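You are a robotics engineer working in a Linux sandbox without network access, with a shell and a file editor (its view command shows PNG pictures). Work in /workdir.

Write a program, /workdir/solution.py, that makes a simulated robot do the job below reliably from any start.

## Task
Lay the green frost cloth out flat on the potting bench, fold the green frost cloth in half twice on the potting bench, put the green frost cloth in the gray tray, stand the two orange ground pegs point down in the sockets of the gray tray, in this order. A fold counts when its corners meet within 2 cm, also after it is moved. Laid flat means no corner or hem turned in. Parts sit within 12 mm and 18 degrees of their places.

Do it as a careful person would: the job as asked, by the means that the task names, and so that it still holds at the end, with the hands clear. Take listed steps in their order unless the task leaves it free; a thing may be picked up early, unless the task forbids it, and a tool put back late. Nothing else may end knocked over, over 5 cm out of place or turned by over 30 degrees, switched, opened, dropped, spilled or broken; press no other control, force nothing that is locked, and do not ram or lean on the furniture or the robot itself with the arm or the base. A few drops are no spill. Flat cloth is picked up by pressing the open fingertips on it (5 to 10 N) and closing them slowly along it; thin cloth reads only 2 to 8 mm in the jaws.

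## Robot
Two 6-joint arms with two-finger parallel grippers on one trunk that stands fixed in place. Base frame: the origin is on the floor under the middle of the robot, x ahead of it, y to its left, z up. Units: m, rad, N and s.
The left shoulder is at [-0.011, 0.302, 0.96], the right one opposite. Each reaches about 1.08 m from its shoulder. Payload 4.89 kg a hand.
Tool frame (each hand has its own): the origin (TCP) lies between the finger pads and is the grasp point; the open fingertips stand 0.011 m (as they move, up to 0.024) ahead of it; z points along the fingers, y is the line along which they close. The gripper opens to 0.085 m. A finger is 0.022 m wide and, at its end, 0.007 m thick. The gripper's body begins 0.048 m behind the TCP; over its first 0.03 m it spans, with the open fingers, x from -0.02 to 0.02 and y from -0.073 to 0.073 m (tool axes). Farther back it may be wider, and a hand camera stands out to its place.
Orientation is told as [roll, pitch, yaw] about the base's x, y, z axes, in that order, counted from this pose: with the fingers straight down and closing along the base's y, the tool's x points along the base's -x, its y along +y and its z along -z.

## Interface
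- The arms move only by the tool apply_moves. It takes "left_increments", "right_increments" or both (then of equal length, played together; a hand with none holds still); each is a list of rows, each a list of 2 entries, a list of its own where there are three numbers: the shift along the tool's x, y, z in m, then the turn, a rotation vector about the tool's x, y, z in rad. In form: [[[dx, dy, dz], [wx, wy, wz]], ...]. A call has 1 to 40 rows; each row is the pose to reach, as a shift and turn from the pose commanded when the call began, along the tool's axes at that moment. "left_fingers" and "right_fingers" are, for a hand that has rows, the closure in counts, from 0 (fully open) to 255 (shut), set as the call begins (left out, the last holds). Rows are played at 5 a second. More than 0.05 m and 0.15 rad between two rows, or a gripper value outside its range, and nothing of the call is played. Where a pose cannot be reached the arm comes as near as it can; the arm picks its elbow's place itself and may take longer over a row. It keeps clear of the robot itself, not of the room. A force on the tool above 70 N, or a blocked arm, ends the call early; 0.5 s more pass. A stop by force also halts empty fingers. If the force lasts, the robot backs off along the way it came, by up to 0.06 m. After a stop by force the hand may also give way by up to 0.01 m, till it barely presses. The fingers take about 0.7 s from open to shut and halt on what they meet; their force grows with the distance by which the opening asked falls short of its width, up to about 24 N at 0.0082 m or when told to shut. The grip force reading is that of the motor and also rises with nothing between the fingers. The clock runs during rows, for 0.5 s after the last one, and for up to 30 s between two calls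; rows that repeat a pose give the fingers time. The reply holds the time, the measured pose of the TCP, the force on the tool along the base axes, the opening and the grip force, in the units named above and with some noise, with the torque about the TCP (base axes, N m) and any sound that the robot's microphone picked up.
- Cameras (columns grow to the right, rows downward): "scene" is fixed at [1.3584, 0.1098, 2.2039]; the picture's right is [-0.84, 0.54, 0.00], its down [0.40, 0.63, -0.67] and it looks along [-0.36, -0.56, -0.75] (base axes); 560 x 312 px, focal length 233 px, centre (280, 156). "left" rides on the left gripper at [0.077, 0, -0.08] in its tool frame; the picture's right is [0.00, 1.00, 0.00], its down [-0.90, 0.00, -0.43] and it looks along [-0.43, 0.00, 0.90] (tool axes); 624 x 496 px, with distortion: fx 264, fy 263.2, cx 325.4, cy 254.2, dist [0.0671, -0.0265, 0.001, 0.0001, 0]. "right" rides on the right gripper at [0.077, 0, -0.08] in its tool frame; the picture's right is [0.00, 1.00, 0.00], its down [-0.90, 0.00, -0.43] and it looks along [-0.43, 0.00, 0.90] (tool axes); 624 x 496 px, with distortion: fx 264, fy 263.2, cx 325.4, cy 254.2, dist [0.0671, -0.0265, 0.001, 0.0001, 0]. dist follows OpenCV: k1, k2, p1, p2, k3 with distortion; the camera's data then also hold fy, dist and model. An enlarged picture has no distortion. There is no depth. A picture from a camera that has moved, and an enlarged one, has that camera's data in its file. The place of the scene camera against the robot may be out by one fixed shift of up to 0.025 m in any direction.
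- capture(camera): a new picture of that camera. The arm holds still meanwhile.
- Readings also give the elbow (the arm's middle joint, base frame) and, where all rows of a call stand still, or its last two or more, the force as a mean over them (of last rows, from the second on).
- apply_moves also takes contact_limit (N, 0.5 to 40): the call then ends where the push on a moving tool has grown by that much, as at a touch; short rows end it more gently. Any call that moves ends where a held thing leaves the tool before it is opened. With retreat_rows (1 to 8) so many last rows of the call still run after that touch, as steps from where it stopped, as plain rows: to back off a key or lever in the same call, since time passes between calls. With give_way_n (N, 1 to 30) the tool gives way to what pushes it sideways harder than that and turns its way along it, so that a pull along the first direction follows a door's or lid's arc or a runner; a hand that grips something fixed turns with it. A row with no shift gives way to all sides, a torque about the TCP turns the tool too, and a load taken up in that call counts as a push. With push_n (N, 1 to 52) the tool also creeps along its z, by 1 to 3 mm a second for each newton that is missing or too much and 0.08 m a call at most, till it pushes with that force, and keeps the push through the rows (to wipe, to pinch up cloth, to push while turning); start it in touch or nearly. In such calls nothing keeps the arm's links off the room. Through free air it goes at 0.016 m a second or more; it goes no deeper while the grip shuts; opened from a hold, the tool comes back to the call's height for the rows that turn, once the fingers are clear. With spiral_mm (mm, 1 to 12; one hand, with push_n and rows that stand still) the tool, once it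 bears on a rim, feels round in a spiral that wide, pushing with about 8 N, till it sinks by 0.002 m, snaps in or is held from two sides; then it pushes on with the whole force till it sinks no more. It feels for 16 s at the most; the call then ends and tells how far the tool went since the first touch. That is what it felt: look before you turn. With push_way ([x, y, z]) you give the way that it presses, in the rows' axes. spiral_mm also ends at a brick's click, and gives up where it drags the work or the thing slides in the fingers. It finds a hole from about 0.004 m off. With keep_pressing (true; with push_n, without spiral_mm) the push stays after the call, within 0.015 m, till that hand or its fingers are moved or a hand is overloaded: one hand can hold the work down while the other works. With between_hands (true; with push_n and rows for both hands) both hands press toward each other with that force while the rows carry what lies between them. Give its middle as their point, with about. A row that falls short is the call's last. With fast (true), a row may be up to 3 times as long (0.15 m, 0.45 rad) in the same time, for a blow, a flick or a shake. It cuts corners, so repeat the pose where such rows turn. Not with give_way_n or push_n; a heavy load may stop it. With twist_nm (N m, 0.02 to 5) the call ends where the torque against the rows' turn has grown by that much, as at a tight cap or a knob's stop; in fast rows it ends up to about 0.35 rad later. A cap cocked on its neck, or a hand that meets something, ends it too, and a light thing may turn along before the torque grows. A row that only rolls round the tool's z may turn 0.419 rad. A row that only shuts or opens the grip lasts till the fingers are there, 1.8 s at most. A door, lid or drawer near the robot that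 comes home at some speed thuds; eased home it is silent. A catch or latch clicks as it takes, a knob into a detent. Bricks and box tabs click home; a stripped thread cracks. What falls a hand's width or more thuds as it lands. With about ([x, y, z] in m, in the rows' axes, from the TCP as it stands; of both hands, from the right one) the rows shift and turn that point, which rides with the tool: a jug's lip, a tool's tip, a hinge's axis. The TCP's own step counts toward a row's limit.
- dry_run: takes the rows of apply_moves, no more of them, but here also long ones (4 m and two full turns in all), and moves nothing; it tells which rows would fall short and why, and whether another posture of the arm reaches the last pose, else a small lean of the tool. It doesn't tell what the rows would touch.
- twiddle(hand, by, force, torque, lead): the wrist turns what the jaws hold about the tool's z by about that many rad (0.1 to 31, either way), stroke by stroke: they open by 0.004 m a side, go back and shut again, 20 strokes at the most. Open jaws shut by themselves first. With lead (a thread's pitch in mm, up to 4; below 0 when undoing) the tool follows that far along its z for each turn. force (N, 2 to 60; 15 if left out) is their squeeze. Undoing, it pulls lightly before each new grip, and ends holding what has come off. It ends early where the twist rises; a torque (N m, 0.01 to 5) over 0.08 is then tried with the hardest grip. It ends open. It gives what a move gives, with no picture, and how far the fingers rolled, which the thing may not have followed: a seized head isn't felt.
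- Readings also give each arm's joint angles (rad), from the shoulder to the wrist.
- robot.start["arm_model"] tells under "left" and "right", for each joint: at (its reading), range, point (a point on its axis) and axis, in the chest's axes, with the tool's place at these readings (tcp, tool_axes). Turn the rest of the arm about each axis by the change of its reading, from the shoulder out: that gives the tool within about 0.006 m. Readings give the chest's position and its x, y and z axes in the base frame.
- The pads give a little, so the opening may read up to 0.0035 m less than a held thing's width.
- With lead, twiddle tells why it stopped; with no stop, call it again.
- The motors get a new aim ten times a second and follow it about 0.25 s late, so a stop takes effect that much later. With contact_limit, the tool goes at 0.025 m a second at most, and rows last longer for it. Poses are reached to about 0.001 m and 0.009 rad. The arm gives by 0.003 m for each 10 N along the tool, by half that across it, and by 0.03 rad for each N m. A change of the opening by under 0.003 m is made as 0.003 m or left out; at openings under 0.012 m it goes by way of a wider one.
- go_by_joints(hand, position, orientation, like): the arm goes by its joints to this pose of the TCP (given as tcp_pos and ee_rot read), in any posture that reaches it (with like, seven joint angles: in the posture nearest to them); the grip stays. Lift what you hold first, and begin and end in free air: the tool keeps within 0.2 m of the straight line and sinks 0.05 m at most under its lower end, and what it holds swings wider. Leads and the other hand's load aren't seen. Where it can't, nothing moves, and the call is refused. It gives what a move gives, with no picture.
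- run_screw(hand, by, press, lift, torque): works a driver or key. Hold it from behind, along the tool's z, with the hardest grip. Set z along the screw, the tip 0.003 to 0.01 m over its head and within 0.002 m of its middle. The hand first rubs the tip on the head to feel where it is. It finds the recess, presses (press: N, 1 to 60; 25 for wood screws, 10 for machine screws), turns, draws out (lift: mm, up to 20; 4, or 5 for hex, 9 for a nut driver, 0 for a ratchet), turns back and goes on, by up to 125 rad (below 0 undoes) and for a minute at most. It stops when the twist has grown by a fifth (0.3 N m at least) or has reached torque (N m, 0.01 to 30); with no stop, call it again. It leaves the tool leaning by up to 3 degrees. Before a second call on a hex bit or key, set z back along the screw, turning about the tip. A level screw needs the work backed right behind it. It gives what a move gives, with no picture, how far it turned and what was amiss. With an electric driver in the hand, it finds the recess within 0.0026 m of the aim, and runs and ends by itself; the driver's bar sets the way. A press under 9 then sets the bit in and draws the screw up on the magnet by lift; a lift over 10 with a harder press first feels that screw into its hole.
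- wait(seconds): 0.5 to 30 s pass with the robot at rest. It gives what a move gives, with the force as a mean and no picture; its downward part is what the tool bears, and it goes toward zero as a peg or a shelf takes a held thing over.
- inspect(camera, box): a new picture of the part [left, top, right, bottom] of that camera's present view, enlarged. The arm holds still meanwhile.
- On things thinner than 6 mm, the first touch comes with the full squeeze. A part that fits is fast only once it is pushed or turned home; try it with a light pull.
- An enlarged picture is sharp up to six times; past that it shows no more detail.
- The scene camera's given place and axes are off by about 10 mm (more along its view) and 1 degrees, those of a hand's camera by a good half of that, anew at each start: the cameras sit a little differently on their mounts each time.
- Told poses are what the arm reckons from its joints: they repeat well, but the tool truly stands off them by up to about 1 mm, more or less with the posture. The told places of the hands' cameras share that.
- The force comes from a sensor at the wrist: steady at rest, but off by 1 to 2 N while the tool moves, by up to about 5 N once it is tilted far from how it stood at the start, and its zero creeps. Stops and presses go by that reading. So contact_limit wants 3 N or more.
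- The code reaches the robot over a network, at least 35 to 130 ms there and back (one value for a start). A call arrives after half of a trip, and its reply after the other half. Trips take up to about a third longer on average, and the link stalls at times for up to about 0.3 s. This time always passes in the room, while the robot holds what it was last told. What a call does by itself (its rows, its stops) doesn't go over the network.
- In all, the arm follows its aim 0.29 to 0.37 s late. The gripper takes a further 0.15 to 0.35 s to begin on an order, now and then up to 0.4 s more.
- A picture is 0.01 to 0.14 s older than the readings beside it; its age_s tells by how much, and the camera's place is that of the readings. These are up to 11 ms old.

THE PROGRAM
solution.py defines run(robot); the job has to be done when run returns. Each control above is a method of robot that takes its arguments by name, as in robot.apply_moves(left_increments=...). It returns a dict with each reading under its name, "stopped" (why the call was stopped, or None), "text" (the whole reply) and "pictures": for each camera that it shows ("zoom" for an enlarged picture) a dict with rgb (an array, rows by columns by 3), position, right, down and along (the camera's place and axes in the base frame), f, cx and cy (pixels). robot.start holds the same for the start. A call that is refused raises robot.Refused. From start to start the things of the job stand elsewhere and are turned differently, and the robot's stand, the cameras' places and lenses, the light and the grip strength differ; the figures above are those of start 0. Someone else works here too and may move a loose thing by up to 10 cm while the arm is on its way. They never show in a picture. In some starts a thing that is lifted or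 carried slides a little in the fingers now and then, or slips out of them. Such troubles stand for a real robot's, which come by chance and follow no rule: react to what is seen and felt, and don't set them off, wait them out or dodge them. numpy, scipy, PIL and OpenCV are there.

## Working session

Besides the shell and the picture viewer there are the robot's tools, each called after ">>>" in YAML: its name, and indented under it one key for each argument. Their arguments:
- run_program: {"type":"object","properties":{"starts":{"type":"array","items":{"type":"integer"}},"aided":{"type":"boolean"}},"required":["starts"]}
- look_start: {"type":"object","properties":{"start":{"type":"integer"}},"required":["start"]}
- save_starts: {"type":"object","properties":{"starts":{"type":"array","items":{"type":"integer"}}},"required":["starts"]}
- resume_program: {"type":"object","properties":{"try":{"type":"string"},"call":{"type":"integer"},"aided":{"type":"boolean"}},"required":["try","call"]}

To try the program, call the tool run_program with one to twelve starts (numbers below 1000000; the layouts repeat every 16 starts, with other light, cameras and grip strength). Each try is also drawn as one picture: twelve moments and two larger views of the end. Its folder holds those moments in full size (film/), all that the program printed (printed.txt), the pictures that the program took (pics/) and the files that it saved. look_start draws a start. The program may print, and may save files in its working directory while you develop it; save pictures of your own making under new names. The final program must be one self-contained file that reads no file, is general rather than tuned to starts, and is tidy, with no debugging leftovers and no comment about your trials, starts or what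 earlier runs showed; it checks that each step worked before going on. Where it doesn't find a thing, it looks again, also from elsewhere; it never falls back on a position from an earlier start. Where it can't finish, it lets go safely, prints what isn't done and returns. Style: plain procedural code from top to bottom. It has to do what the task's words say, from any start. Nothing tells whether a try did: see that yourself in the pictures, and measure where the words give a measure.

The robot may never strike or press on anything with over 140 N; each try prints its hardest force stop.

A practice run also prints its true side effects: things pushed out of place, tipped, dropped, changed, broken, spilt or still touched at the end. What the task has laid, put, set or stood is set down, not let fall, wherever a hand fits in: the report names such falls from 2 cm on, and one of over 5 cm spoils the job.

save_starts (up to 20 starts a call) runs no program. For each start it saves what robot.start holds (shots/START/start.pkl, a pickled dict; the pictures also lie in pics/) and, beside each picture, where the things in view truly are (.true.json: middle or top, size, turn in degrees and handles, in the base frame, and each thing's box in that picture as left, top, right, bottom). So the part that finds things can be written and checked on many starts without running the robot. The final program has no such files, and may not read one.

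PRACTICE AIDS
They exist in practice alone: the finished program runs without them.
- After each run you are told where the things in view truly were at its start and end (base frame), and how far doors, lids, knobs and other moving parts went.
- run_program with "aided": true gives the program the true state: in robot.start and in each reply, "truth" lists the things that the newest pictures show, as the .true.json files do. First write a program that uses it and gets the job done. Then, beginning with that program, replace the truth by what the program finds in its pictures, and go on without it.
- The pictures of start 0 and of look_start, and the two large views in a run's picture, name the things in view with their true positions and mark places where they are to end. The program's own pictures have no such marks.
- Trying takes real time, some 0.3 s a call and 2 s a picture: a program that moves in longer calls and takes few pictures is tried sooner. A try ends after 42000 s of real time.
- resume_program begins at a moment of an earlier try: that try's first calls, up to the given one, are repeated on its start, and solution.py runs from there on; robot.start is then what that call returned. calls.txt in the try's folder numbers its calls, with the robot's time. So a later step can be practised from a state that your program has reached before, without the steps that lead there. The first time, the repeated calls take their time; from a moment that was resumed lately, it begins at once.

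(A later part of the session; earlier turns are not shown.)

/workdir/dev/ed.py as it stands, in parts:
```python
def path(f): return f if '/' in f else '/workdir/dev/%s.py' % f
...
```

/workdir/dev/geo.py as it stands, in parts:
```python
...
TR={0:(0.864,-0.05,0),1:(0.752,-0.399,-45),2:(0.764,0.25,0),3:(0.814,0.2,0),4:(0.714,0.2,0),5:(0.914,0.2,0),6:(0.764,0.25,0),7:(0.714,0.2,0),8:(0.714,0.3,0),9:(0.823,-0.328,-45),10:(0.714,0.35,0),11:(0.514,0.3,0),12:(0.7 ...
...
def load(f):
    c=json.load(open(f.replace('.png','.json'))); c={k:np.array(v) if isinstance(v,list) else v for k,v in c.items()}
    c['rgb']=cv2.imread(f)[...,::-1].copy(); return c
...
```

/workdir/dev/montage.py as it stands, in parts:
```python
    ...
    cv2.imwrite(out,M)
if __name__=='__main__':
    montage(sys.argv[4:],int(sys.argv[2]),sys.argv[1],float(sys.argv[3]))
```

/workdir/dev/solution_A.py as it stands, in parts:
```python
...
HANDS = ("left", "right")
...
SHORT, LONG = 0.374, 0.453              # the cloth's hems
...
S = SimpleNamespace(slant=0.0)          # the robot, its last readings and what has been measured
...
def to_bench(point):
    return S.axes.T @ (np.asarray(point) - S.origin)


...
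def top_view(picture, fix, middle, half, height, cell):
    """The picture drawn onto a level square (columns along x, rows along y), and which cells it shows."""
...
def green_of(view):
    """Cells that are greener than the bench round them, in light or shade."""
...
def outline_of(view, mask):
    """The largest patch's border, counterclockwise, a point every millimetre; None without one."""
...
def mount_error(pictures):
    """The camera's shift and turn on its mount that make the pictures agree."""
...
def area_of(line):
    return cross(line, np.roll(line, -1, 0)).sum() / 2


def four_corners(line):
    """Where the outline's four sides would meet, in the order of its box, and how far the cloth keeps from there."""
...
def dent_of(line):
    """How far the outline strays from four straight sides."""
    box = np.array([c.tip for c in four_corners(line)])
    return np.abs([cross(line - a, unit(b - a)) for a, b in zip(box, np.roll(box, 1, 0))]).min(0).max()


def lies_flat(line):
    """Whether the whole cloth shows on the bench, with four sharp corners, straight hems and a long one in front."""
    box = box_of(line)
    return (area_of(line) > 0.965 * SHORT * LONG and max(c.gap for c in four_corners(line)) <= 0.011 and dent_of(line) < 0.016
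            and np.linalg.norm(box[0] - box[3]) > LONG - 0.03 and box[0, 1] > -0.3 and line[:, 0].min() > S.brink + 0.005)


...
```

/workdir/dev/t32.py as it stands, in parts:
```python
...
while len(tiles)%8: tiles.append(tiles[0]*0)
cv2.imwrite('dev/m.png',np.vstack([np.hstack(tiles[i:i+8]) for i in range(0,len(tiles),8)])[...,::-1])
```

>>> run_program:
  starts: [128,129,130,131,132,133,134,135,136,137,138,139]

```text
start 128: the program ran to its end; ended at 1339 s after 659 calls; force stops 0; side effects: none; picture: runs/111_start128/film.png
truly, at the start (base frame, m): green frost cloth middle [0.709, -0.462, 0.825], its own corners [[0.666, -0.348, 0.801], [0.603, -0.456, 0.816], [0.807, -0.57, 0.801], [0.782, -0.418, 0.804]], 20% lying open; potting bench top [1.11, 0.11, 0.8], turned -90.0 degrees; gray tray top [0.864, -0.05, 0.817], turned -90.0 degrees; orange ground peg middle [0.637, 0.018, 0.82], turned 180.0 degrees; orange ground peg middle [0.637, -0.118, 0.82], turned 0.0 degrees; frost kit board middle [0.812, -0.05, 0.806], turned -90.0 degrees; gray tray middle [0.851, -0.05, 0.838], turned -90.0 degrees
truly, at the end (base frame, m): green frost cloth middle [0.868, -0.035, 0.82], its own corners [[0.753, 0.042, 0.819], [0.748, 0.041, 0.818], [0.757, 0.041, 0.832], [0.75, 0.043, 0.821]], 26% lying open; potting bench top [1.11, 0.11, 0.8], turned -90.0 degrees; gray tray top [0.866, -0.049, 0.817], turned -91.0 degrees; orange ground peg middle [0.709, 0.013, 0.865], turned 90.0 degrees; orange ground peg middle [0.707, -0.107, 0.865], turned 90.0 degrees; frost kit board middle [0.812, -0.05, 0.806], turned -90.0 degrees; gray tray middle [0.852, -0.049, 0.838], turned -91.0 degrees; small spray bottle trigger middle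 [0.93, -0.864, 0.98], turned to -0.0 degrees (shut 0.0, open 20.0); small spray bottle middle [0.92, -0.835, 0.912], turned 110.0 degrees; ball of twine middle [0.972, 0.19, 0.835], turned -89.0 degrees
truly, parts that move: small spray bottle trigger turns from 0 (shut) to 20 (open) degrees: -0 at the start, -0 to -0 on the way, -0 at the end

start 129: the program ran to its end; ended at 5514 s after 2754 calls; force stops 1, the hardest at 82 N; side effects: none; picture: runs/111_start129/film.png
truly, at the start (base frame, m): green frost cloth middle [0.34, -0.665, 0.82], its own corners [[0.395, -0.575, 0.801], [0.279, -0.554, 0.814], [0.28, -0.793, 0.806], [0.451, -0.769, 0.801]], 28% lying open; gray tray top [0.752, -0.399, 0.817], turned -135.0 degrees; orange ground peg middle [0.64, -0.19, 0.82], turned 135.0 degrees; orange ground peg middle [0.544, -0.286, 0.82], turned -45.0 degrees
truly, at the end (base frame, m): green frost cloth middle [0.305, -0.56, 0.808], its own corners [[0.084, -0.663, 0.801], [0.106, -0.64, 0.801], [0.369, -0.371, 0.8], [0.385, -0.345, 0.782]], 48% lying open; potting bench top [1.04, -0.459, 0.8], turned -135.0 degrees; gray tray top [0.755, -0.396, 0.817], turned -135.0 degrees; orange ground peg middle [0.64, -0.19, 0.82], turned 135.0 degrees; orange ground peg middle [0.545, -0.287, 0.82], turned -42.0 degrees; small spray bottle trigger middle [0.224, -1.021, 0.98], turned to -0.0 degrees (shut 0.0, open 20.0); small spray bottle middle [0.237, -0.993, 0.912], turned 65.0 degrees
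truly, parts that move: small spray bottle trigger turns from 0 (shut) to 20 (open) degrees: -0 at the start, -0 to -0 on the way, -0 at the end
Stopped, as the cloth does not lie flat. Not done: laying the cloth flat, folding it and putting it in the tray; standing the pegs.

start 130: the program ran to its end; ended at 779 s after 380 calls; force stops 0; side effects: none; picture: runs/111_start130/film.png
truly, at the start (base frame, m): green frost cloth middle [0.59, -0.19, 0.827], its own corners [[0.567, -0.079, 0.801], [0.491, -0.189, 0.806], [0.673, -0.289, 0.801], [0.718, -0.173, 0.801]], 21% lying open; potting bench top [1.01, 0.41, 0.8], turned -90.0 degrees; gray tray top [0.764, 0.25, 0.817], turned -90.0 degrees; orange ground peg middle [0.537, 0.318, 0.82], turned 180.0 degrees; orange ground peg middle [0.537, 0.182, 0.82], turned 0.0 degrees; frost kit board middle [0.712, 0.25, 0.806], turned -90.0 degrees; gray tray middle [0.751, 0.25, 0.838], turned -90.0 degrees
truly, at the end (base frame, m): green frost cloth middle [0.764, 0.258, 0.82], its own corners [[0.654, 0.337, 0.825], [0.653, 0.341, 0.821], [0.652, 0.342, 0.819], [0.655, 0.343, 0.818]], 26% lying open; gray tray top [0.766, 0.25, 0.817], turned -90.0 degrees; orange ground peg middle [0.609, 0.311, 0.865], turned 107.0 degrees; orange ground peg middle [0.607, 0.191, 0.865], turned 90.0 degrees; frost kit board middle [0.712, 0.25, 0.806], turned -90.0 degrees; gray tray middle [0.752, 0.25, 0.838], turned -90.0 degrees; small spray bottle trigger middle [0.83, -0.564, 0.98], turned to -0.0 degrees (shut 0.0, open 20.0); small spray bottle middle [0.82, -0.535, 0.912], turned 110.0 degrees
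truly, parts that move: small spray bottle trigger turns from 0 (shut) to 20 (open) degrees: -0 at the start, -0 to -0 on the way, -0 at the end

start 131: the program ran to its end; ended at 1740 s after 815 calls; force stops 2, the hardest at 95 N; side effects: none; picture: runs/111_start131/film.png
truly, at the start (base frame, m): green frost cloth middle [0.739, -0.207, 0.825], its own corners [[0.725, -0.098, 0.801], [0.624, -0.178, 0.813], [0.799, -0.301, 0.801], [0.792, -0.153, 0.851]], 21% lying open; potting bench top [1.06, 0.36, 0.8], turned -90.0 degrees; gray tray top [0.814, 0.2, 0.817], turned -90.0 degrees; orange ground peg middle [0.587, 0.268, 0.82], turned 180.0 degrees; orange ground peg middle [0.587, 0.132, 0.82], turned 0.0 degrees; frost kit board middle [0.762, 0.2, 0.806], turned -90.0 degrees; gray tray middle [0.801, 0.2, 0.838], turned -90.0 degrees
truly, at the end (base frame, m): green frost cloth middle [0.832, 0.246, 0.82], its own corners [[0.711, 0.309, 0.82], [0.707, 0.308, 0.818], [0.71, 0.308, 0.825], [0.705, 0.31, 0.825]], 26% lying open; gray tray top [0.839, 0.236, 0.817], turned -81.0 degrees; orange ground peg middle [0.674, 0.27, 0.865], turned 91.0 degrees; orange ground peg middle [0.694, 0.152, 0.865], turned 90.0 degrees; frost kit board middle [0.762, 0.2, 0.806], turned -90.0 degrees; gray tray middle [0.826, 0.234, 0.838], turned -81.0 degrees; small spray bottle trigger middle [0.88, -0.614, 0.98], turned to -0.0 degrees (shut 0.0, open 20.0); small spray bottle middle [0.87, -0.585, 0.912], turned 110.0 degrees; ball of twine middle [0.922, 0.435, 0.835], turned -99.0 degrees; potting scoop middle [0.798, 0.531, 0.821], turned -96.0 degrees
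truly, parts that move: small spray bottle trigger turns from 0 (shut) to 20 (open) degrees: -0 at the start, -0 to -0 on the way, -0 at the end

start 132: the program ran to its end; ended at 564 s after 283 calls; force stops 0; side effects: none; picture: runs/111_start132/film.png
truly, at the start (base frame, m): green frost cloth middle [0.629, -0.268, 0.825], its own corners [[0.604, -0.145, 0.801], [0.53, -0.251, 0.806], [0.702, -0.376, 0.801], [0.691, -0.293, 0.84]], 23% lying open; potting bench top [0.96, 0.36, 0.8], turned -90.0 degrees; gray tray top [0.714, 0.2, 0.817], turned -90.0 degrees; orange ground peg middle [0.487, 0.268, 0.82], turned 180.0 degrees; orange ground peg middle [0.487, 0.132, 0.82], turned 0.0 degrees; frost kit board middle [0.662, 0.2, 0.806], turned -90.0 degrees; gray tray middle [0.701, 0.2, 0.838], turned -90.0 degrees; small spray bottle middle [0.77, -0.585, 0.912], turned 110.0 degrees
truly, at the end (base frame, m): green frost cloth middle [0.71, 0.21, 0.82], its own corners [[0.592, 0.291, 0.823], [0.601, 0.287, 0.824], [0.595, 0.29, 0.818], [0.597, 0.29, 0.821]], 26% lying open; gray tray top [0.714, 0.2, 0.817], turned -90.0 degrees; orange ground peg middle [0.556, 0.261, 0.865], turned 113.0 degrees; orange ground peg middle [0.557, 0.141, 0.865], turned 91.0 degrees; frost kit board middle [0.662, 0.2, 0.806], turned -90.0 degrees; gray tray middle [0.701, 0.2, 0.838], turned -90.0 degrees; small spray bottle trigger middle [0.78, -0.614, 0.98], turned to -0.0 degrees (shut 0.0, open 20.0); small spray bottle middle [0.77, -0.585, 0.912], turned 110.0 degrees
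truly, parts that move: small spray bottle trigger turns from 0 (shut) to 20 (open) degrees: -0 at the start, -0 to -0 on the way, -0 at the end

start 133: the program ran to its end; ended at 664 s after 322 calls; force stops 0; side effects: none; picture: runs/111_start133/film.png
truly, at the start (base frame, m): green frost cloth middle [0.781, -0.205, 0.826], its own corners [[0.776, -0.092, 0.801], [0.669, -0.17, 0.813], [0.824, -0.338, 0.801], [0.79, -0.154, 0.869]], 18% lying open; potting bench top [1.16, 0.36, 0.8], turned -90.0 degrees; gray tray top [0.914, 0.2, 0.817], turned -90.0 degrees; orange ground peg middle [0.687, 0.268, 0.82], turned 180.0 degrees; orange ground peg middle [0.687, 0.132, 0.82], turned 0.0 degrees; frost kit board middle [0.862, 0.2, 0.806], turned -90.0 degrees; gray tray middle [0.901, 0.2, 0.838], turned -90.0 degrees
truly, at the end (base frame, m): green frost cloth middle [0.921, 0.211, 0.826], its own corners [[0.805, 0.29, 0.826], [0.814, 0.282, 0.833], [0.807, 0.289, 0.818], [0.811, 0.289, 0.824]], 24% lying open; potting bench top [1.16, 0.36, 0.8], turned -90.0 degrees; gray tray top [0.919, 0.202, 0.817], turned -90.0 degrees; orange ground peg middle [0.761, 0.263, 0.865], turned 91.0 degrees; orange ground peg middle [0.762, 0.142, 0.865], turned 90.0 degrees; frost kit board middle [0.862, 0.2, 0.806], turned -90.0 degrees; gray tray middle [0.906, 0.202, 0.838], turned -90.0 degrees; small spray bottle trigger middle [0.98, -0.614, 0.98], turned to -0.0 degrees (shut 0.0, open 20.0); small spray bottle middle [0.97, -0.585, 0.912], turned 110.0 degrees
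truly, parts that move: small spray bottle trigger turns from 0 (shut) to 20 (open) degrees: -0 at the start, -0 to -0 on the way, -0 at the end

start 134: the program ran to its end; ended at 812 s after 375 calls; force stops 0; side effects: none; picture: runs/111_start134/film.png
truly, at the start (base frame, m): green frost cloth middle [0.687, -0.13, 0.829], its own corners [[0.658, -0.031, 0.801], [0.579, -0.116, 0.82], [0.772, -0.239, 0.808], [0.672, -0.075, 0.857]], 18% lying open; potting bench top [1.01, 0.41, 0.8], turned -90.0 degrees; gray tray top [0.764, 0.25, 0.817], turned -90.0 degrees; orange ground peg middle [0.537, 0.318, 0.82], turned 180.0 degrees; orange ground peg middle [0.537, 0.182, 0.82], turned 0.0 degrees; gray tray middle [0.751, 0.25, 0.838], turned -90.0 degrees; frost kit board middle [0.712, 0.25, 0.806], turned -90.0 degrees; potting scoop middle [0.764, 0.534, 0.821], turned -99.0 degrees; ball of twine middle [0.885, 0.48, 0.835], turned -90.0 degrees; mycorrhizae pouch middle [1.009, 0.328, 0.854], turned -121.0 degrees; pouch top middle [1.069, 0.293, 0.927]; plant label middle [0.878, 0.585, 0.801], turned -90.0 degrees
truly, at the end (base frame, m): green frost cloth middle [0.761, 0.261, 0.82], its own corners [[0.644, 0.34, 0.819], [0.647, 0.342, 0.818], [0.647, 0.333, 0.831], [0.648, 0.336, 0.83]], 26% lying open; gray tray top [0.765, 0.251, 0.817], turned -90.0 degrees; orange ground peg middle [0.607, 0.311, 0.865], turned 107.0 degrees; orange ground peg middle [0.607, 0.191, 0.865], turned 90.0 degrees; frost kit board middle [0.712, 0.25, 0.806], turned -90.0 degrees; gray tray middle [0.752, 0.251, 0.838], turned -90.0 degrees; small spray bottle trigger middle [0.83, -0.564, 0.98], turned to -0.0 degrees (shut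 0.0, open 20.0); small spray bottle middle [0.82, -0.535, 0.912], turned 110.0 degrees; potting scoop middle [0.764, 0.534, 0.821], turned -99.0 degrees
truly, parts that move: small spray bottle trigger turns from 0 (shut) to 20 (open) degrees: -0 at the start, -0 to -0 on the way, -0 at the end

start 135: the program ran to its end; ended at 471 s after 237 calls; force stops 0; side effects: none; picture: runs/111_start135/film.png
truly, at the start (base frame, m): green frost cloth middle [0.577, -0.203, 0.823], its own corners [[0.554, -0.091, 0.801], [0.471, -0.19, 0.806], [0.66, -0.313, 0.801], [0.695, -0.164, 0.801]], 23% lying open; potting bench top [0.96, 0.36, 0.8], turned -90.0 degrees; gray tray top [0.714, 0.2, 0.817], turned -90.0 degrees; orange ground peg middle [0.487, 0.268, 0.82], turned 180.0 degrees; orange ground peg middle [0.487, 0.132, 0.82], turned 0.0 degrees; frost kit board middle [0.662, 0.2, 0.806], turned -90.0 degrees; gray tray middle [0.701, 0.2, 0.838], turned -90.0 degrees; potting scoop middle [0.705, 0.497, 0.821], turned -79.0 degrees; ball of twine middle [0.827, 0.441, 0.835], turned -105.0 degrees
truly, at the end (base frame, m): green frost cloth middle [0.712, 0.208, 0.82], its own corners [[0.601, 0.284, 0.824], [0.6, 0.288, 0.823], [0.59, 0.286, 0.822], [0.593, 0.287, 0.82]], 26% lying open; gray tray top [0.714, 0.2, 0.817], turned -90.0 degrees; orange ground peg middle [0.556, 0.26, 0.865], turned 114.0 degrees; orange ground peg middle [0.557, 0.14, 0.865], turned 90.0 degrees; frost kit board middle [0.662, 0.2, 0.806], turned -90.0 degrees; gray tray middle [0.701, 0.2, 0.838], turned -90.0 degrees; small spray bottle trigger middle [0.78, -0.614, 0.98], turned to -0.0 degrees (shut 0.0, open 20.0); small spray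 bottle middle [0.77, -0.585, 0.912], turned 110.0 degrees; potting scoop middle [0.705, 0.497, 0.821], turned -79.0 degrees
truly, parts that move: small spray bottle trigger turns from 0 (shut) to 20 (open) degrees: -0 at the start, -0 to -0 on the way, -0 at the end

start 136: the program ran to its end; ended at 530 s after 266 calls; force stops 0; side effects: none; picture: runs/111_start136/film.png
truly, at the start (base frame, m): green frost cloth middle [0.63, -0.073, 0.824], its own corners [[0.604, 0.037, 0.801], [0.529, -0.065, 0.811], [0.716, -0.177, 0.801], [0.753, -0.035, 0.801]], 22% lying open; potting bench top [0.96, 0.46, 0.8], turned -90.0 degrees; gray tray top [0.714, 0.3, 0.817], turned -90.0 degrees; orange ground peg middle [0.487, 0.368, 0.82], turned 180.0 degrees; orange ground peg middle [0.487, 0.232, 0.82], turned 0.0 degrees; gray tray middle [0.701, 0.3, 0.838], turned -90.0 degrees; frost kit board middle [0.662, 0.3, 0.806], turned -90.0 degrees; ball of twine middle [0.821, 0.528, 0.835], turned -81.0 degrees; mycorrhizae pouch middle [0.959, 0.378, 0.854], turned -121.0 degrees; pouch top middle [1.019, 0.343, 0.927]; small spray bottle middle [0.77, -0.485, 0.912], turned 110.0 degrees; potting scoop middle [0.702, 0.636, 0.821], turned -89.0 degrees
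truly, at the end (base frame, m): green frost cloth middle [0.713, 0.308, 0.82], its own corners [[0.603, 0.387, 0.824], [0.6, 0.391, 0.821], [0.601, 0.389, 0.82], [0.596, 0.388, 0.818]], 26% lying open; gray tray top [0.714, 0.3, 0.817], turned -90.0 degrees; orange ground peg middle [0.556, 0.36, 0.865], turned 136.0 degrees; orange ground peg middle [0.556, 0.241, 0.865], turned 113.0 degrees; frost kit board middle [0.662, 0.3, 0.806], turned -90.0 degrees; gray tray middle [0.701, 0.3, 0.838], turned -90.0 degrees; small spray bottle trigger middle [0.78, -0.514, 0.98], turned to -0.0 degrees (shut 0.0, open 20.0); small spray bottle middle [0.77, -0.485, 0.912], turned 110.0 degrees; ball of twine middle [0.821, 0.528, 0.835], turned -81.0 degrees
truly, parts that move: small spray bottle trigger turns from 0 (shut) to 20 (open) degrees: -0 at the start, -0 to -0 on the way, -0 at the end

start 137: the program ran to its end; ended at 915 s after 462 calls; force stops 1, the hardest at 82 N; side effects: none; picture: runs/111_start137/film.png
truly, at the start (base frame, m): green frost cloth middle [0.403, -0.529, 0.823], its own corners [[0.45, -0.435, 0.801], [0.331, -0.432, 0.813], [0.396, -0.646, 0.805], [0.426, -0.566, 0.842]], 21% lying open; gray tray top [0.823, -0.328, 0.817], turned -135.0 degrees; orange ground peg middle [0.711, -0.119, 0.82], turned 135.0 degrees; orange ground peg middle [0.615, -0.216, 0.82], turned -45.0 degrees
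truly, at the end (base frame, m): green frost cloth middle [0.826, -0.315, 0.821], its own corners [[0.799, -0.179, 0.823], [0.785, -0.172, 0.822], [0.803, -0.185, 0.82], [0.797, -0.181, 0.818]], 27% lying open; potting bench top [1.11, -0.389, 0.8], turned -135.0 degrees; gray tray top [0.824, -0.328, 0.817], turned -135.0 degrees; orange ground peg middle [0.755, -0.174, 0.865], turned 45.0 degrees; orange ground peg middle [0.67, -0.257, 0.865], turned 45.0 degrees; small spray bottle trigger middle [0.295, -0.95, 0.98], turned to -0.0 degrees (shut 0.0, open 20.0); frost kit board middle [0.786, -0.291, 0.806], turned -135.0 degrees; gray tray middle [0.814, -0.318, 0.838], turned -135.0 degrees; small spray bottle middle [0.308, -0.923, 0.912], turned 65.0 degrees; potting scoop middle [1.019, -0.108, 0.821], turned -138.0 degrees; ball of twine middle [1.058, -0.23, 0.835], turned -112.0 degrees
truly, parts that move: small spray bottle trigger turns from 0 (shut) to 20 (open) degrees: -0 at the start, -0 to -0 on the way, -0 at the end

start 138: the program ran to its end; ended at 689 s after 337 calls; force stops 0; side effects: none; picture: runs/111_start138/film.png
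truly, at the start (base frame, m): green frost cloth middle [0.573, -0.053, 0.821], its own corners [[0.549, 0.065, 0.801], [0.452, -0.025, 0.818], [0.618, -0.193, 0.809], [0.622, -0.045, 0.819]], 26% lying open; potting bench top [0.96, 0.51, 0.8], turned -90.0 degrees; gray tray top [0.714, 0.35, 0.817], turned -90.0 degrees; orange ground peg middle [0.487, 0.418, 0.82], turned 180.0 degrees; orange ground peg middle [0.487, 0.282, 0.82], turned 0.0 degrees; small spray bottle middle [0.77, -0.435, 0.912], turned 110.0 degrees; frost kit board middle [0.662, 0.35, 0.806], turned -90.0 degrees; gray tray middle [0.701, 0.35, 0.838], turned -90.0 degrees
truly, at the end (base frame, m): green frost cloth middle [0.716, 0.359, 0.82], its own corners [[0.603, 0.438, 0.818], [0.6, 0.439, 0.819], [0.601, 0.442, 0.824], [0.609, 0.434, 0.831]], 26% lying open; gray tray top [0.715, 0.35, 0.817], turned -90.0 degrees; orange ground peg middle [0.558, 0.411, 0.865], turned 141.0 degrees; orange ground peg middle [0.557, 0.29, 0.865], turned 119.0 degrees; frost kit board middle [0.662, 0.35, 0.806], turned -90.0 degrees; gray tray middle [0.702, 0.35, 0.838], turned -90.0 degrees; small spray bottle trigger middle [0.78, -0.464, 0.98], turned to -0.0 degrees (shut 0.0, open 20.0); small spray bottle middle [0.77, -0.435, 0.912], turned 110.0 degrees
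truly, parts that move: small spray bottle trigger turns from 0 (shut) to 20 (open) degrees: -0 at the start, -0 to -0 on the way, -0 at the end

start 139: the program ran to its end; ended at 5450 s after 2679 calls; force stops 1, the hardest at 78 N; side effects: none; picture: runs/111_start139/film.png
truly, at the start (base frame, m): green frost cloth middle [0.374, -0.087, 0.828], its own corners [[0.309, 0.017, 0.801], [0.263, -0.108, 0.814], [0.476, -0.192, 0.801], [0.367, -0.023, 0.859]], 17% lying open; potting bench top [0.76, 0.46, 0.8], turned -90.0 degrees; gray tray top [0.514, 0.3, 0.817], turned -90.0 degrees; orange ground peg middle [0.287, 0.368, 0.82], turned 180.0 degrees; orange ground peg middle [0.287, 0.232, 0.82], turned 0.0 degrees; pouch top middle [0.819, 0.343, 0.927]; mycorrhizae pouch middle [0.759, 0.378, 0.854], turned -121.0 degrees; ball of twine middle [0.612, 0.514, 0.835], turned -90.0 degrees; gray tray middle [0.501, 0.3, 0.838], turned -90.0 degrees; frost kit board middle [0.462, 0.3, 0.806], turned -90.0 degrees; measuring spoon middle [0.81, 0.506, 0.804], turned -25.0 degrees; measuring jug middle [0.775, 0.64, 0.872], turned 0.0 degrees; potting scoop middle [0.5, 0.57, 0.821], turned -80.0 degrees; worm castings sack middle [0.943, 0.229, 0.905], turned -125.0 degrees; plant label middle [0.628, 0.635, 0.801], turned -90.0 degrees; sack top middle [1.004, 0.205, 1.132]
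truly, at the end (base frame, m): green frost cloth middle [0.473, -0.116, 0.801], its own corners [[0.277, 0.104, 0.801], [0.642, 0.107, 0.813], [0.67, -0.334, 0.801], [0.353, -0.307, 0.803]], 99% lying open; potting bench top [0.76, 0.46, 0.8], turned -90.0 degrees; gray tray top [0.514, 0.3, 0.817], turned -90.0 degrees; orange ground peg middle [0.287, 0.368, 0.82], turned -180.0 degrees; orange ground peg middle [0.287, 0.232, 0.82], turned 0.0 degrees; small spray bottle middle [0.57, -0.485, 0.912], turned 110.0 degrees; watering can middle [0.957, -0.437, 0.951], turned 19.0 degrees
Stopped, as the cloth does not lie flat. Not done: laying the cloth flat, folding it and putting it in the tray; standing the pegs.
```

```bash
cd /workdir; python3 - <<'E'
import numpy as np
from scipy.spatial.distance import pdist
C={128:[[0.753,0.042,0.819],[0.748,0.041,0.818],[0.757,0.041,0.832],[0.75,0.043,0.821]],
130:[[0.654,0.337,0.825],[0.653,0.341,0.821],[0.652,0.342,0.819],[0.655,0.343,0.818]],
131:[[0.711,0.309,0.82],[0.707,0.308,0.818],[0.71,0.308,0.825],[0.705,0.31,0.825]],
132:[[0.592,0.291,0.823],[0.601,0.287,0.824],[0.595,0.29,0.818],[0.597,0.29,0.821]],
133:[[0.805,0.29,0.826],[0.814,0.282,0.833],[0.807,0.289,0.818],[0.811,0.289,0.824]],
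134:[[0.644,0.34,0.819],[0.647,0.342,0.818],[0.647,0.333,0.831],[0.648,0.336,0.83]],
135:[[0.601,0.284,0.824],[0.6,0.288,0.823],[0.59,0.286,0.822],[0.593,0.287,0.82]],
136:[[0.603,0.387,0.824],[0.6,0.391,0.821],[0.601,0.389,0.82],[0.596,0.388,0.818]],
137:[[0.799,-0.179,0.823],[0.785,-0.172,0.822],[0.803,-0.185,0.82],[0.797,-0.181,0.818]],
138:[[0.603,0.438,0.818],[0.6,0.439,0.819],[0.601,0.442,0.824],[0.609,0.434,0.831]]}
for k,v in C.items(): print(k,(pdist(v)*1000).round(1))
E
for s in 129 139; do ls runs/111_start$s/pics | grep -c png; done
```

```text
128 [ 5.2 13.6  3.7 16.6  4.1 13.2]
130 [5.7 8.1 9.3 2.4 4.1 3.3]
131 [4.6 5.2 7.9 7.6 7.5 5.4]
132 [9.9 5.9 5.5 9.  5.8 3.6]
133 [13.9  8.3  6.4 18.  11.8  7.2]
134 [ 3.7 14.2 12.4 15.8 13.5  3.3]
135 [ 4.2 11.4  9.4 10.2  7.7  3.7]
136 [5.8 4.9 9.3 2.4 5.8 5.5]
137 [15.7  7.8  5.7 22.3 15.5  7.5]
138 [ 3.3  7.5 14.9  5.9 15.8 13.3]
326
270
```

View /workdir/runs/111_start137/film.png

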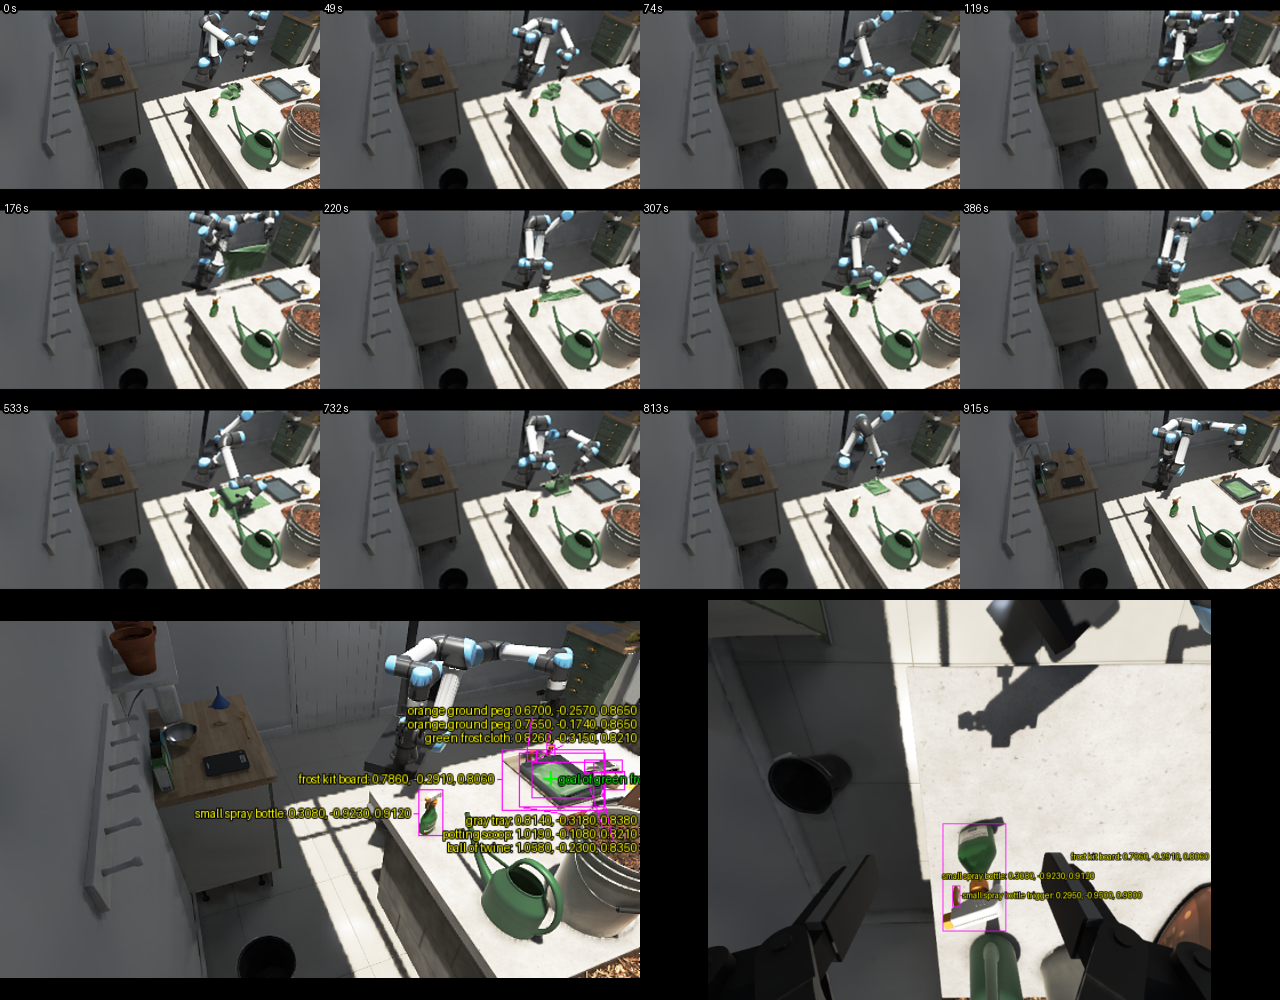

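```bash
cd /workdir; for s in 129 139; do ls runs/111_start$s/pics | grep png | sort -n | sed 's/_.*//' | tr '\n' ' ' | cut -c1-2000; echo; grep -c -E "inspect|capture" runs/111_start$s/calls.txt; grep dry_run runs/111_start$s/calls.txt | awk '{printf "%s@%d ",$1,$2}'; echo; done; for s in 128 130 131 132 133 134 135 136 137 138; do echo -n "$s: "; grep dry_run runs/111_start$s/calls.txt | awk '{printf "%s@%d ",$1,$2}'; echo; done; cat runs/111_start139/pics/027_zoom.json | tr -d ' \n' | cut -c1-600; cat dev/geo.py | head -20 | cut -c1-300
```

```text
000 000 000 002 009 010 012 013 016 017 019 020 023 024 026 036 038 058 060 063 065 068 089 091 109 127 153 163 165 183 185 191 193 195 197 216 218 245 248 263 280 295 319 327 329 346 348 354 356 358 360 368 377 393 417 419 434 436 439 441 443 445 462 464 479 495 516 529 552 561 563 577 579 581 583 585 594 610 612 634 636 652 667 683 688 700 709 717 725 737 758 766 783 786 805 826 831 841 853 859 872 874 888 905 907 909 911 913 915 931 933 947 969 987 989 991 993 995 1004 1020 1022 1037 1060 1068 1070 1088 1090 1092 1094 1111 1113 1136 1147 1149 1164 1172 1188 1200 1213 1220 1227 1238 1259 1267 1283 1286 1305 1322 1340 1341 1345 1346 1350 1351 1359 1362 1365 1384 1404 1419 1421 1423 1439 1441 1454 1476 1478 1501 1503 1516 1533 1548 1553 1558 1568 1581 1588 1597 1616 1624 1632 1648 1651 1670 1691 1701 1706 1719 1721 1737 1739 1741 1743 1745 1747 1749 1757 1765 1782 1784 1799 1813 1837 1845 1847 1863 1878 1880 1882 1884 1886 1888 1896 1912 1914 1928 1950 1952 1974 1984 2001 2003 2005 2007 2009 2017 2033 2035 2057 2065 2067 2083 2085 2087 2092 2094 2096 2098 2114 2116 2136 2145 2147 2162 2164 2166 2168 2176 2192 2194 2216 2224 2226 2244 2246 2248 2251 2253 2258 2260 2262 2264 2266 2268 2270 2272 2288 2290 2311 2319 2321 2335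 2337 2339 2346 2363 2365 2385 2393 2395 2411 2413 2415 2417 2433 2435 2456 2458 2460 2477 2479 2499 2507 2509 2524 2526 2528 2530 2546 2548 2572 2574 2588 2603 2608 2613 2621 2634 2641 2649 2659 2661 2677 2685 2701 2707 2718 2731 2742 2749 2756 2767 2786 2802 2805 2824 

323
725@1388 744@1417 1215@2359 1234@2388 1293@2512 1312@2539 1575@3094 1594@3123 2718@5455 2737@5484 
000 000 000 002 009 010 013 014 016 017 020 021 023 024 027 036 038 059 061 064 066 068 071 091 119 122 141 165 167 191 193 206 232 240 243 256 276 278 280 282 285 287 314 316 329 353 361 363 377 403 415 452 455 485 503 525 526 534 537 539 575 609 611 627 629 631 636 638 641 647 649 663 665 667 669 671 696 698 715 742 750 752 768 788 790 792 808 810 834 836 852 869 890 892 908 910 922 943 945 957 959 961 963 965 981 1004 1006 1029 1031 1047 1061 1084 1086 1107 1109 1111 1136 1138 1160 1162 1170 1186 1188 1197 1199 1201 1203 1205 1220 1241 1243 1261 1282 1284 1304 1306 1328 1330 1345 1368 1376 1383 1388 1396 1403 1413 1421 1432 1441 1443 1456 1479 1487 1489 1503 1525 1532 1540 1547 1554 1563 1571 1578 1585 1593 1595 1611 1636 1643 1645 1659 1672 1692 1699 1707 1715 1723 1730 1738 1745 1752 1786 1789 1819 1839 1840 1848 1851 1853 1895 1936 1950 1952 1954 1970 1972 1986 2007 2009 2024 2041 2043 2059 2074 2098 2100 2116 2139 2141 2157 2172 2195 2206 2245 2247 2256 2261 2268 2273 2278 2288 2290 2306 2308 2310 2312 2337 2339 2354 2356 2380 2382 2396 2418 2420 2435 2437 2447 2449 2451 2453 2455 2457 2481 2483 2504 2506 2518 2541 2543 2545 2559 2584 2591 2598 2605 2615 2622 2630 2637 2644 2646 2661 2674 2691 2713 2715 2717 2731 2745 

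267
405@853 406@853 407@853 408@853 409@853 410@853 411@854 412@854 413@854 414@854 415@854 416@854 417@854 486@977 487@977 488@977 489@977 490@977 491@978 492@978 493@978 494@978 495@978 496@978 497@978 498@979 499@979 500@979 501@979 502@979 521@1011 522@1011 523@1011 524@1011 525@1011 526@1011 527@1012 528@1012 529@1012 530@1012 531@1012 532@1012 533@1012 534@1012 535@1013 1711@3527 1712@3527 1713@3527 1714@3527 1715@3527 1716@3527 1717@3527 1718@3528 1719@3528 1720@3528 1721@3528 1722@3528 1723@3528 1724@3528 1775@3620 1776@3620 1777@3620 1778@3620 1779@3620 1780@3620 1781@3621 1782@3621 1783@3621 1784@3621 1785@3621 1786@3621 1787@3622 1788@3622 1789@3622 1790@3622 1791@3622 1792@3622 1793@3622 1794@3622 1795@3623 1796@3623 1797@3623 1798@3623 1817@3655 1818@3655 1819@3655 1820@3656 1821@3656 1822@3656 1823@3656 1824@3656 1825@3656 1826@3657 1827@3657 1828@3657 1829@3657 1830@3657 1831@3657 1832@3657 1833@3657 1834@3658 1835@3658 1836@3658 1837@3658 
128: 531@1081 574@1164 602@1221 623@1264 643@1306 
130: 278@588 320@666 347@717 365@750 
131: 182@390 224@469 713@1547 755@1627 782@1678 800@1712 
132: 182@377 223@453 250@504 268@536 
133: 220@479 262@555 289@604 307@636 
134: 273@617 315@697 342@750 360@783 
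135: 135@282 177@359 204@410 222@443 
136: 164@349 206@422 233@470 251@503 
137: 316@641 380@760 399@790 427@846 446@882 
138: 235@506 277@579 304@628 322@661 
{"position":[0.3099,0.2963,1.1191],"right":[-0.002,1.0,0.0053],"down":[0.9009,-0.0004,0.4339],"along":[0.4339,0.0057,-0.9009],"f":296.1,"cx":316.8,"cy":290.2,"age_s":0.107}
import numpy as np, cv2, json, pickle, glob
TR={0:(0.864,-0.05,0),1:(0.752,-0.399,-45),2:(0.764,0.25,0),3:(0.814,0.2,0),4:(0.714,0.2,0),5:(0.914,0.2,0),6:(0.764,0.25,0),7:(0.714,0.2,0),8:(0.714,0.3,0),9:(0.823,-0.328,-45),10:(0.714,0.35,0),11:(0.514,0.3,0),12:(0.714,0.3,0),13:(0.814,0.15,0),14:(0.864,0.25,0),15:(0.664,0.25,0)}
def Wb(n,P):
    x,y,a=TR[n%16]; a=np.radians(a); M=np.array([[np.cos(a),-np.sin(a),0],[np.sin(a),np.cos(a),0],[0,0,1]])
    return np.array(P,float)@M.T+[x,y,0.8]
def load(f):
    c=json.load(open(f.replace('.png','.json'))); c={k:np.array(v) if isinstance(v,list) else v for k,v in c.items()}
    c['rgb']=cv2.imread(f)[...,::-1].copy(); return c
def proj(c,P):
    d=np.array(P)-c['position']; z=d@c['along']; x=d@c['right']/z; y=d@c['down']/z
    if 'dist' in c:
        k1,k2,p1,p2,k3=c['dist']; r=x*x+y*y; s=1+k1*r+k2*r*r+k3*r**3
        x,y=x*s+2*p1*x*y+p2*(r+2*x*x), y*s+p1*(r+2*y*y)+2*p2*x*y
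    return np.stack([c['cx']+c['f']*x, c['cy']+c.get('fy',c['f'])*y],-1)
def ray(c,uv):
    K=np.array([[c['f'],0,c['cx']],[0,c.get('fy',c['f']),c['cy']],[0,0,1]])
    x,y=cv2.undistortPoints(np.array([[uv]],float),K,c.get('dist',np.zeros(5)))[0,0]
    return x*c['right']+y*c['down']+c['along']
```

```bash
cd /workdir; cat > dev/story.py <<'E'
import sys,glob,re; sys.path.insert(0,'dev')
exec(open('dev/solution_A.py').read())
from geo import load,TR
def setup(run,n):
    global d,T
    d='runs/%s_start%d'%(run,n); t=TR[n%16]
    S.origin=np.array([t[0],t[1],0.8]); S.axes=Rotation.from_euler('z',np.radians(t[2])).as_matrix(); S.brink=-0.2845
    files=sorted(glob.glob(d+'/pics/*.png'),key=lambda f:int(f.split('/')[-1].split('_')[0]))[3:]
    times=[(int(l.split()[0]),float(l.split()[1])) for l in open(d+'/calls.txt') if re.search('inspect|capture',l)]
    S.fix={h:mount_error([load(f) for f in files if f.endswith(h+'.png')][(h=='left'):][:5]) for h in HANDS}
    return list(zip(files,times))
def overviews(P):
    for f,(c,t) in P:
        if 'zoom' not in f: continue
        import json
        e=to_bench(json.load(open(f[:-3]+'json'))['position'])
        if e[2]>0.48 and e[1]<-0.3:
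            p=load(f); v=top_view(p,S.fix['right'],(-0.04,-0.47),0.36,0.002,0.001)
            line=outline_of(v,green_of(v)*((v.x<-0.01)|(v.y>-0.725))*(v.x<0.25))
            yield c,t,v,line
if __name__=='__main__':
    P=setup(sys.argv[1],int(sys.argv[2])); a,b=map(float,sys.argv[3:5]); W=int(sys.argv[5]); tiles=[]; o=[]
    for c,t,v,line in overviews([p for p in P if a<=p[1][1]<=b]):
        im=v.rgb[60:,60:-110].transpose(1,0,2)[::-1,::-1]; im=cv2.resize(im,(W,int(W*im.shape[0]/im.shape[1])),interpolation=cv2.INTER_AREA)
        s=area_of(line)/SHORT/LONG if line is not None else 0
        cv2.putText(im,'%d %.2f'%(t,s),(2,11),0,0.4,(255,0,0),1); tiles.append(im)
        if s>0.88: o.append('%d %.2f g%s d%d x%d%s'%(t,s,[round(k.gap*1000) for k in four_corners(line)],dent_of(line)*1000,line[:,0].min()*1000,' FLAT'*bool(lies_flat(line))))
    k=1500//W
    while len(tiles)%k: tiles.append(tiles[0]*0)
    cv2.imwrite('dev/m.png',np.vstack([np.hstack(tiles[i:i+k]) for i in range(0,len(tiles),k)])[...,::-1])
    print(' | '.join(o).replace(', ',','))
E
python3 dev/story.py 111 139 0 6000 125
```

```text
399 0.96 g[3,9,1,16] d17 x-218 | 422 0.97 g[3,9,1,30] d23 x-218 | 737 0.98 g[10,7,0,3] d11 x-244 FLAT | 775 0.98 g[10,7,0,3] d10 x-245 FLAT | 2550 0.92 g[2,25,6,30] d22 x-245 | 2569 0.94 g[3,30,4,30] d24 x-227 | 2591 0.93 g[1,13,14,30] d28 x-262 | 2603 0.93 g[1,14,30,30] d30 x-263 | 2628 0.91 g[0,14,3,30] d29 x-305 | 2648 0.91 g[1,9,2,30] d29 x-305 | 2672 0.89 g[2,12,4,30] d31 x-284 | 2687 0.94 g[1,30,9,30] d29 x-234 | 2712 0.94 g[2,21,10,1] d19 x-238 | 2736 0.94 g[2,21,6,3] d16 x-249 | 2816 0.96 g[8,2,2,1] d20 x-234 | 2829 0.97 g[8,1,6,0] d16 x-231 | 2908 0.97 g[5,10,6,30] d29 x-232 | 2932 0.98 g[5,10,5,4] d20 x-260 | 2946 0.95 g[5,10,6,30] d31 x-252 | 2970 0.98 g[5,12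,5,18] d12 x-282 | 2989 0.98 g[6,6,6,18] d13 x-282 | 3013 0.96 g[1,6,6,30] d27 x-293 | 3036 0.90 g[4,7,5,30] d30 x-297 | 3049 0.98 g[5,5,6,30] d27 x-274 | 3062 0.95 g[5,5,5,30] d33 x-260 | 3076 0.99 g[4,6,6,30] d30 x-240 | 3166 0.98 g[4,1,2,2] d19 x-240 | 3178 0.97 g[4,1,7,2] d12 x-238 FLAT | 3281 0.98 g[1,12,8,30] d29 x-235 | 3300 0.98 g[1,4,8,30] d29 x-235 | 3323 0.98 g[2,5,7,30] d29 x-263 | 3336 0.95 g[1,4,7,30] d30 x-262 | 3359 0.95 g[0,6,6,30] d24 x-280 | 3382 0.97 g[1,5,8,30] d24 x-292 | 3396 0.98 g[1,5,7,30] d28 x-249 | 3420 0.98 g[2,6,8,9] d11 x-268 FLAT | 3440 0.98 g[0,5,7,9] d11 x-268 FLAT | 4226 0.98 g[3,4,4,3] d9 x-217 FLAT | 4263 0.98 g[3,3,3,3] d8 x-205 FLAT | 4977 0.98 g[7,6,30,5] d20 x-201 | 4978 0.97 g[7,4,30,4] d20 x-201 | 5058 0.97 g[3,9,5,28] d19 x-243 | 5081 0.97 g[3,9,4,30] d20 x-252 | 5105 0.96 g[3,11,5,30] d25 x-291 | 5126 0.96 g[3,4,4,30] d25 x-286 | 5153 0.95 g[3,2,6,30] d22 x-262 | 5178 0.95 g[3,2,6,30] d24 x-261 | 5191 0.99 g[3,3,4,5] d22 x-238 | 5203 0.98 g[3,2,5,30] d22 x-234 | 5227 0.98 g[3,4,5,30] d23 x-246 | 5351 0.98 g[3,4,30,4] d22 x-225 | 5353 0.97 g[3,4,30,4] d21 x-225
```

View /workdir/dev/m.png

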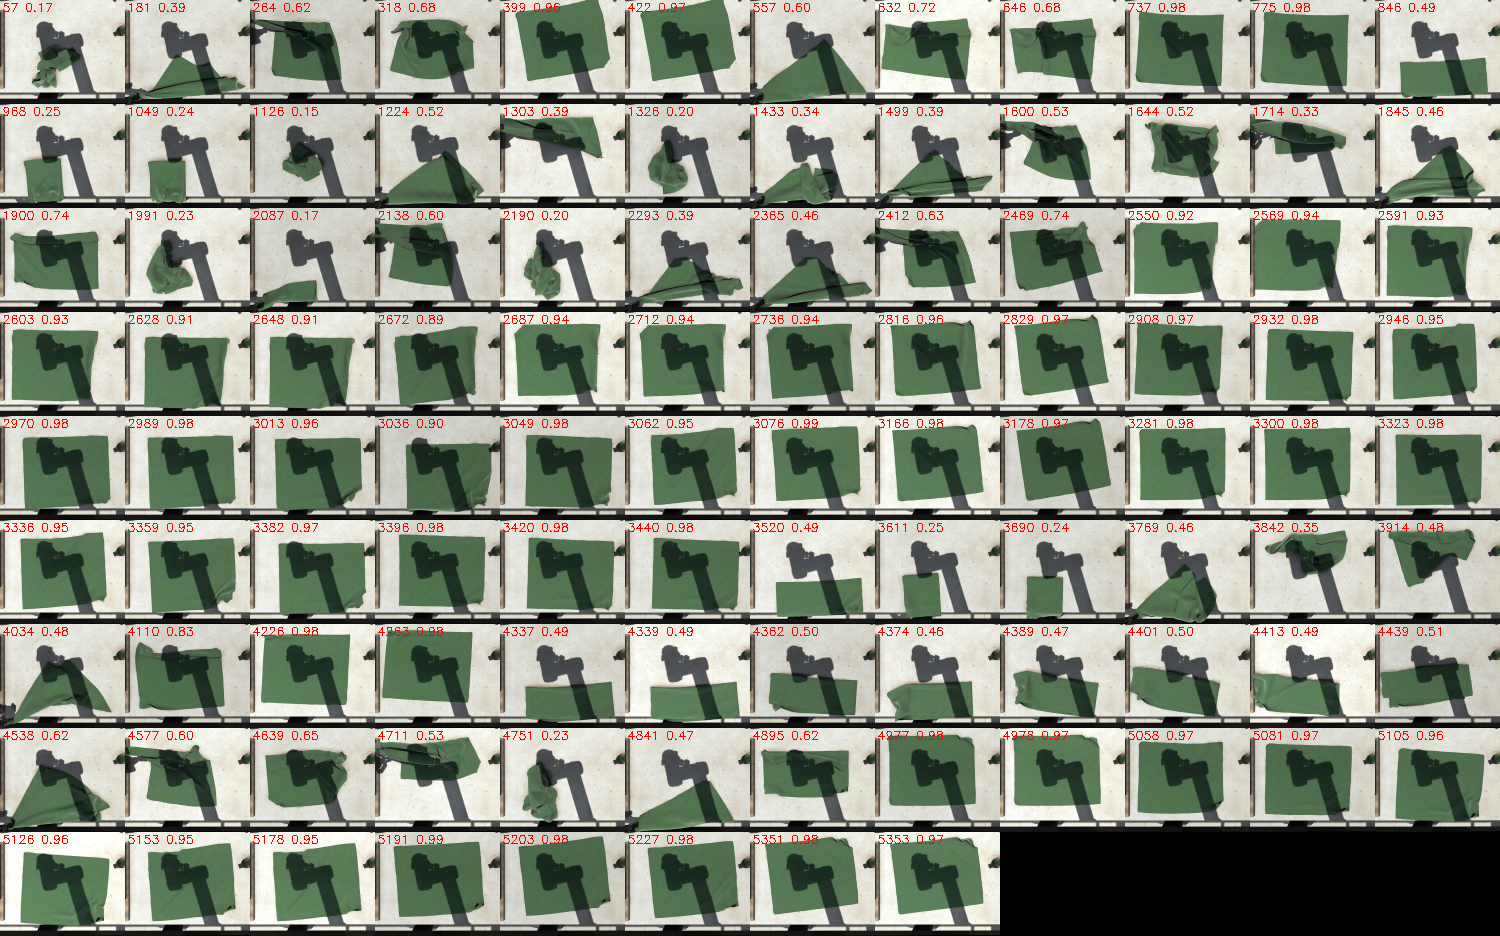

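```bash
cd /workdir; python3 dev/story.py 111 129 0 6000 125
```

```text
1230 0.88 g[5,6,3,3] d16 x-296 | 1246 0.92 g[11,4,4,5] d38 x-267 | 1260 1.00 g[10,4,2,4] d6 x-241 FLAT | 1292 1.00 g[9,4,1,4] d6 x-240 FLAT | 2217 0.98 g[1,0,2,2] d5 x-294 | 2230 1.00 g[0,0,2,2] d2 x-246 FLAT | 2262 1.00 g[1,0,3,2] d4 x-246 FLAT | 2962 0.99 g[5,6,1,6] d5 x-269 FLAT | 2985 1.00 g[5,8,0,6] d5 x-268 FLAT | 5316 0.93 g[8,3,5,2] d13 x-296 | 5330 0.96 g[6,4,5,2] d13 x-250 | 5341 0.99 g[7,4,5,2] d5 x-234 FLAT | 5373 1.00 g[5,3,3,3] d3 x-224 FLAT
```

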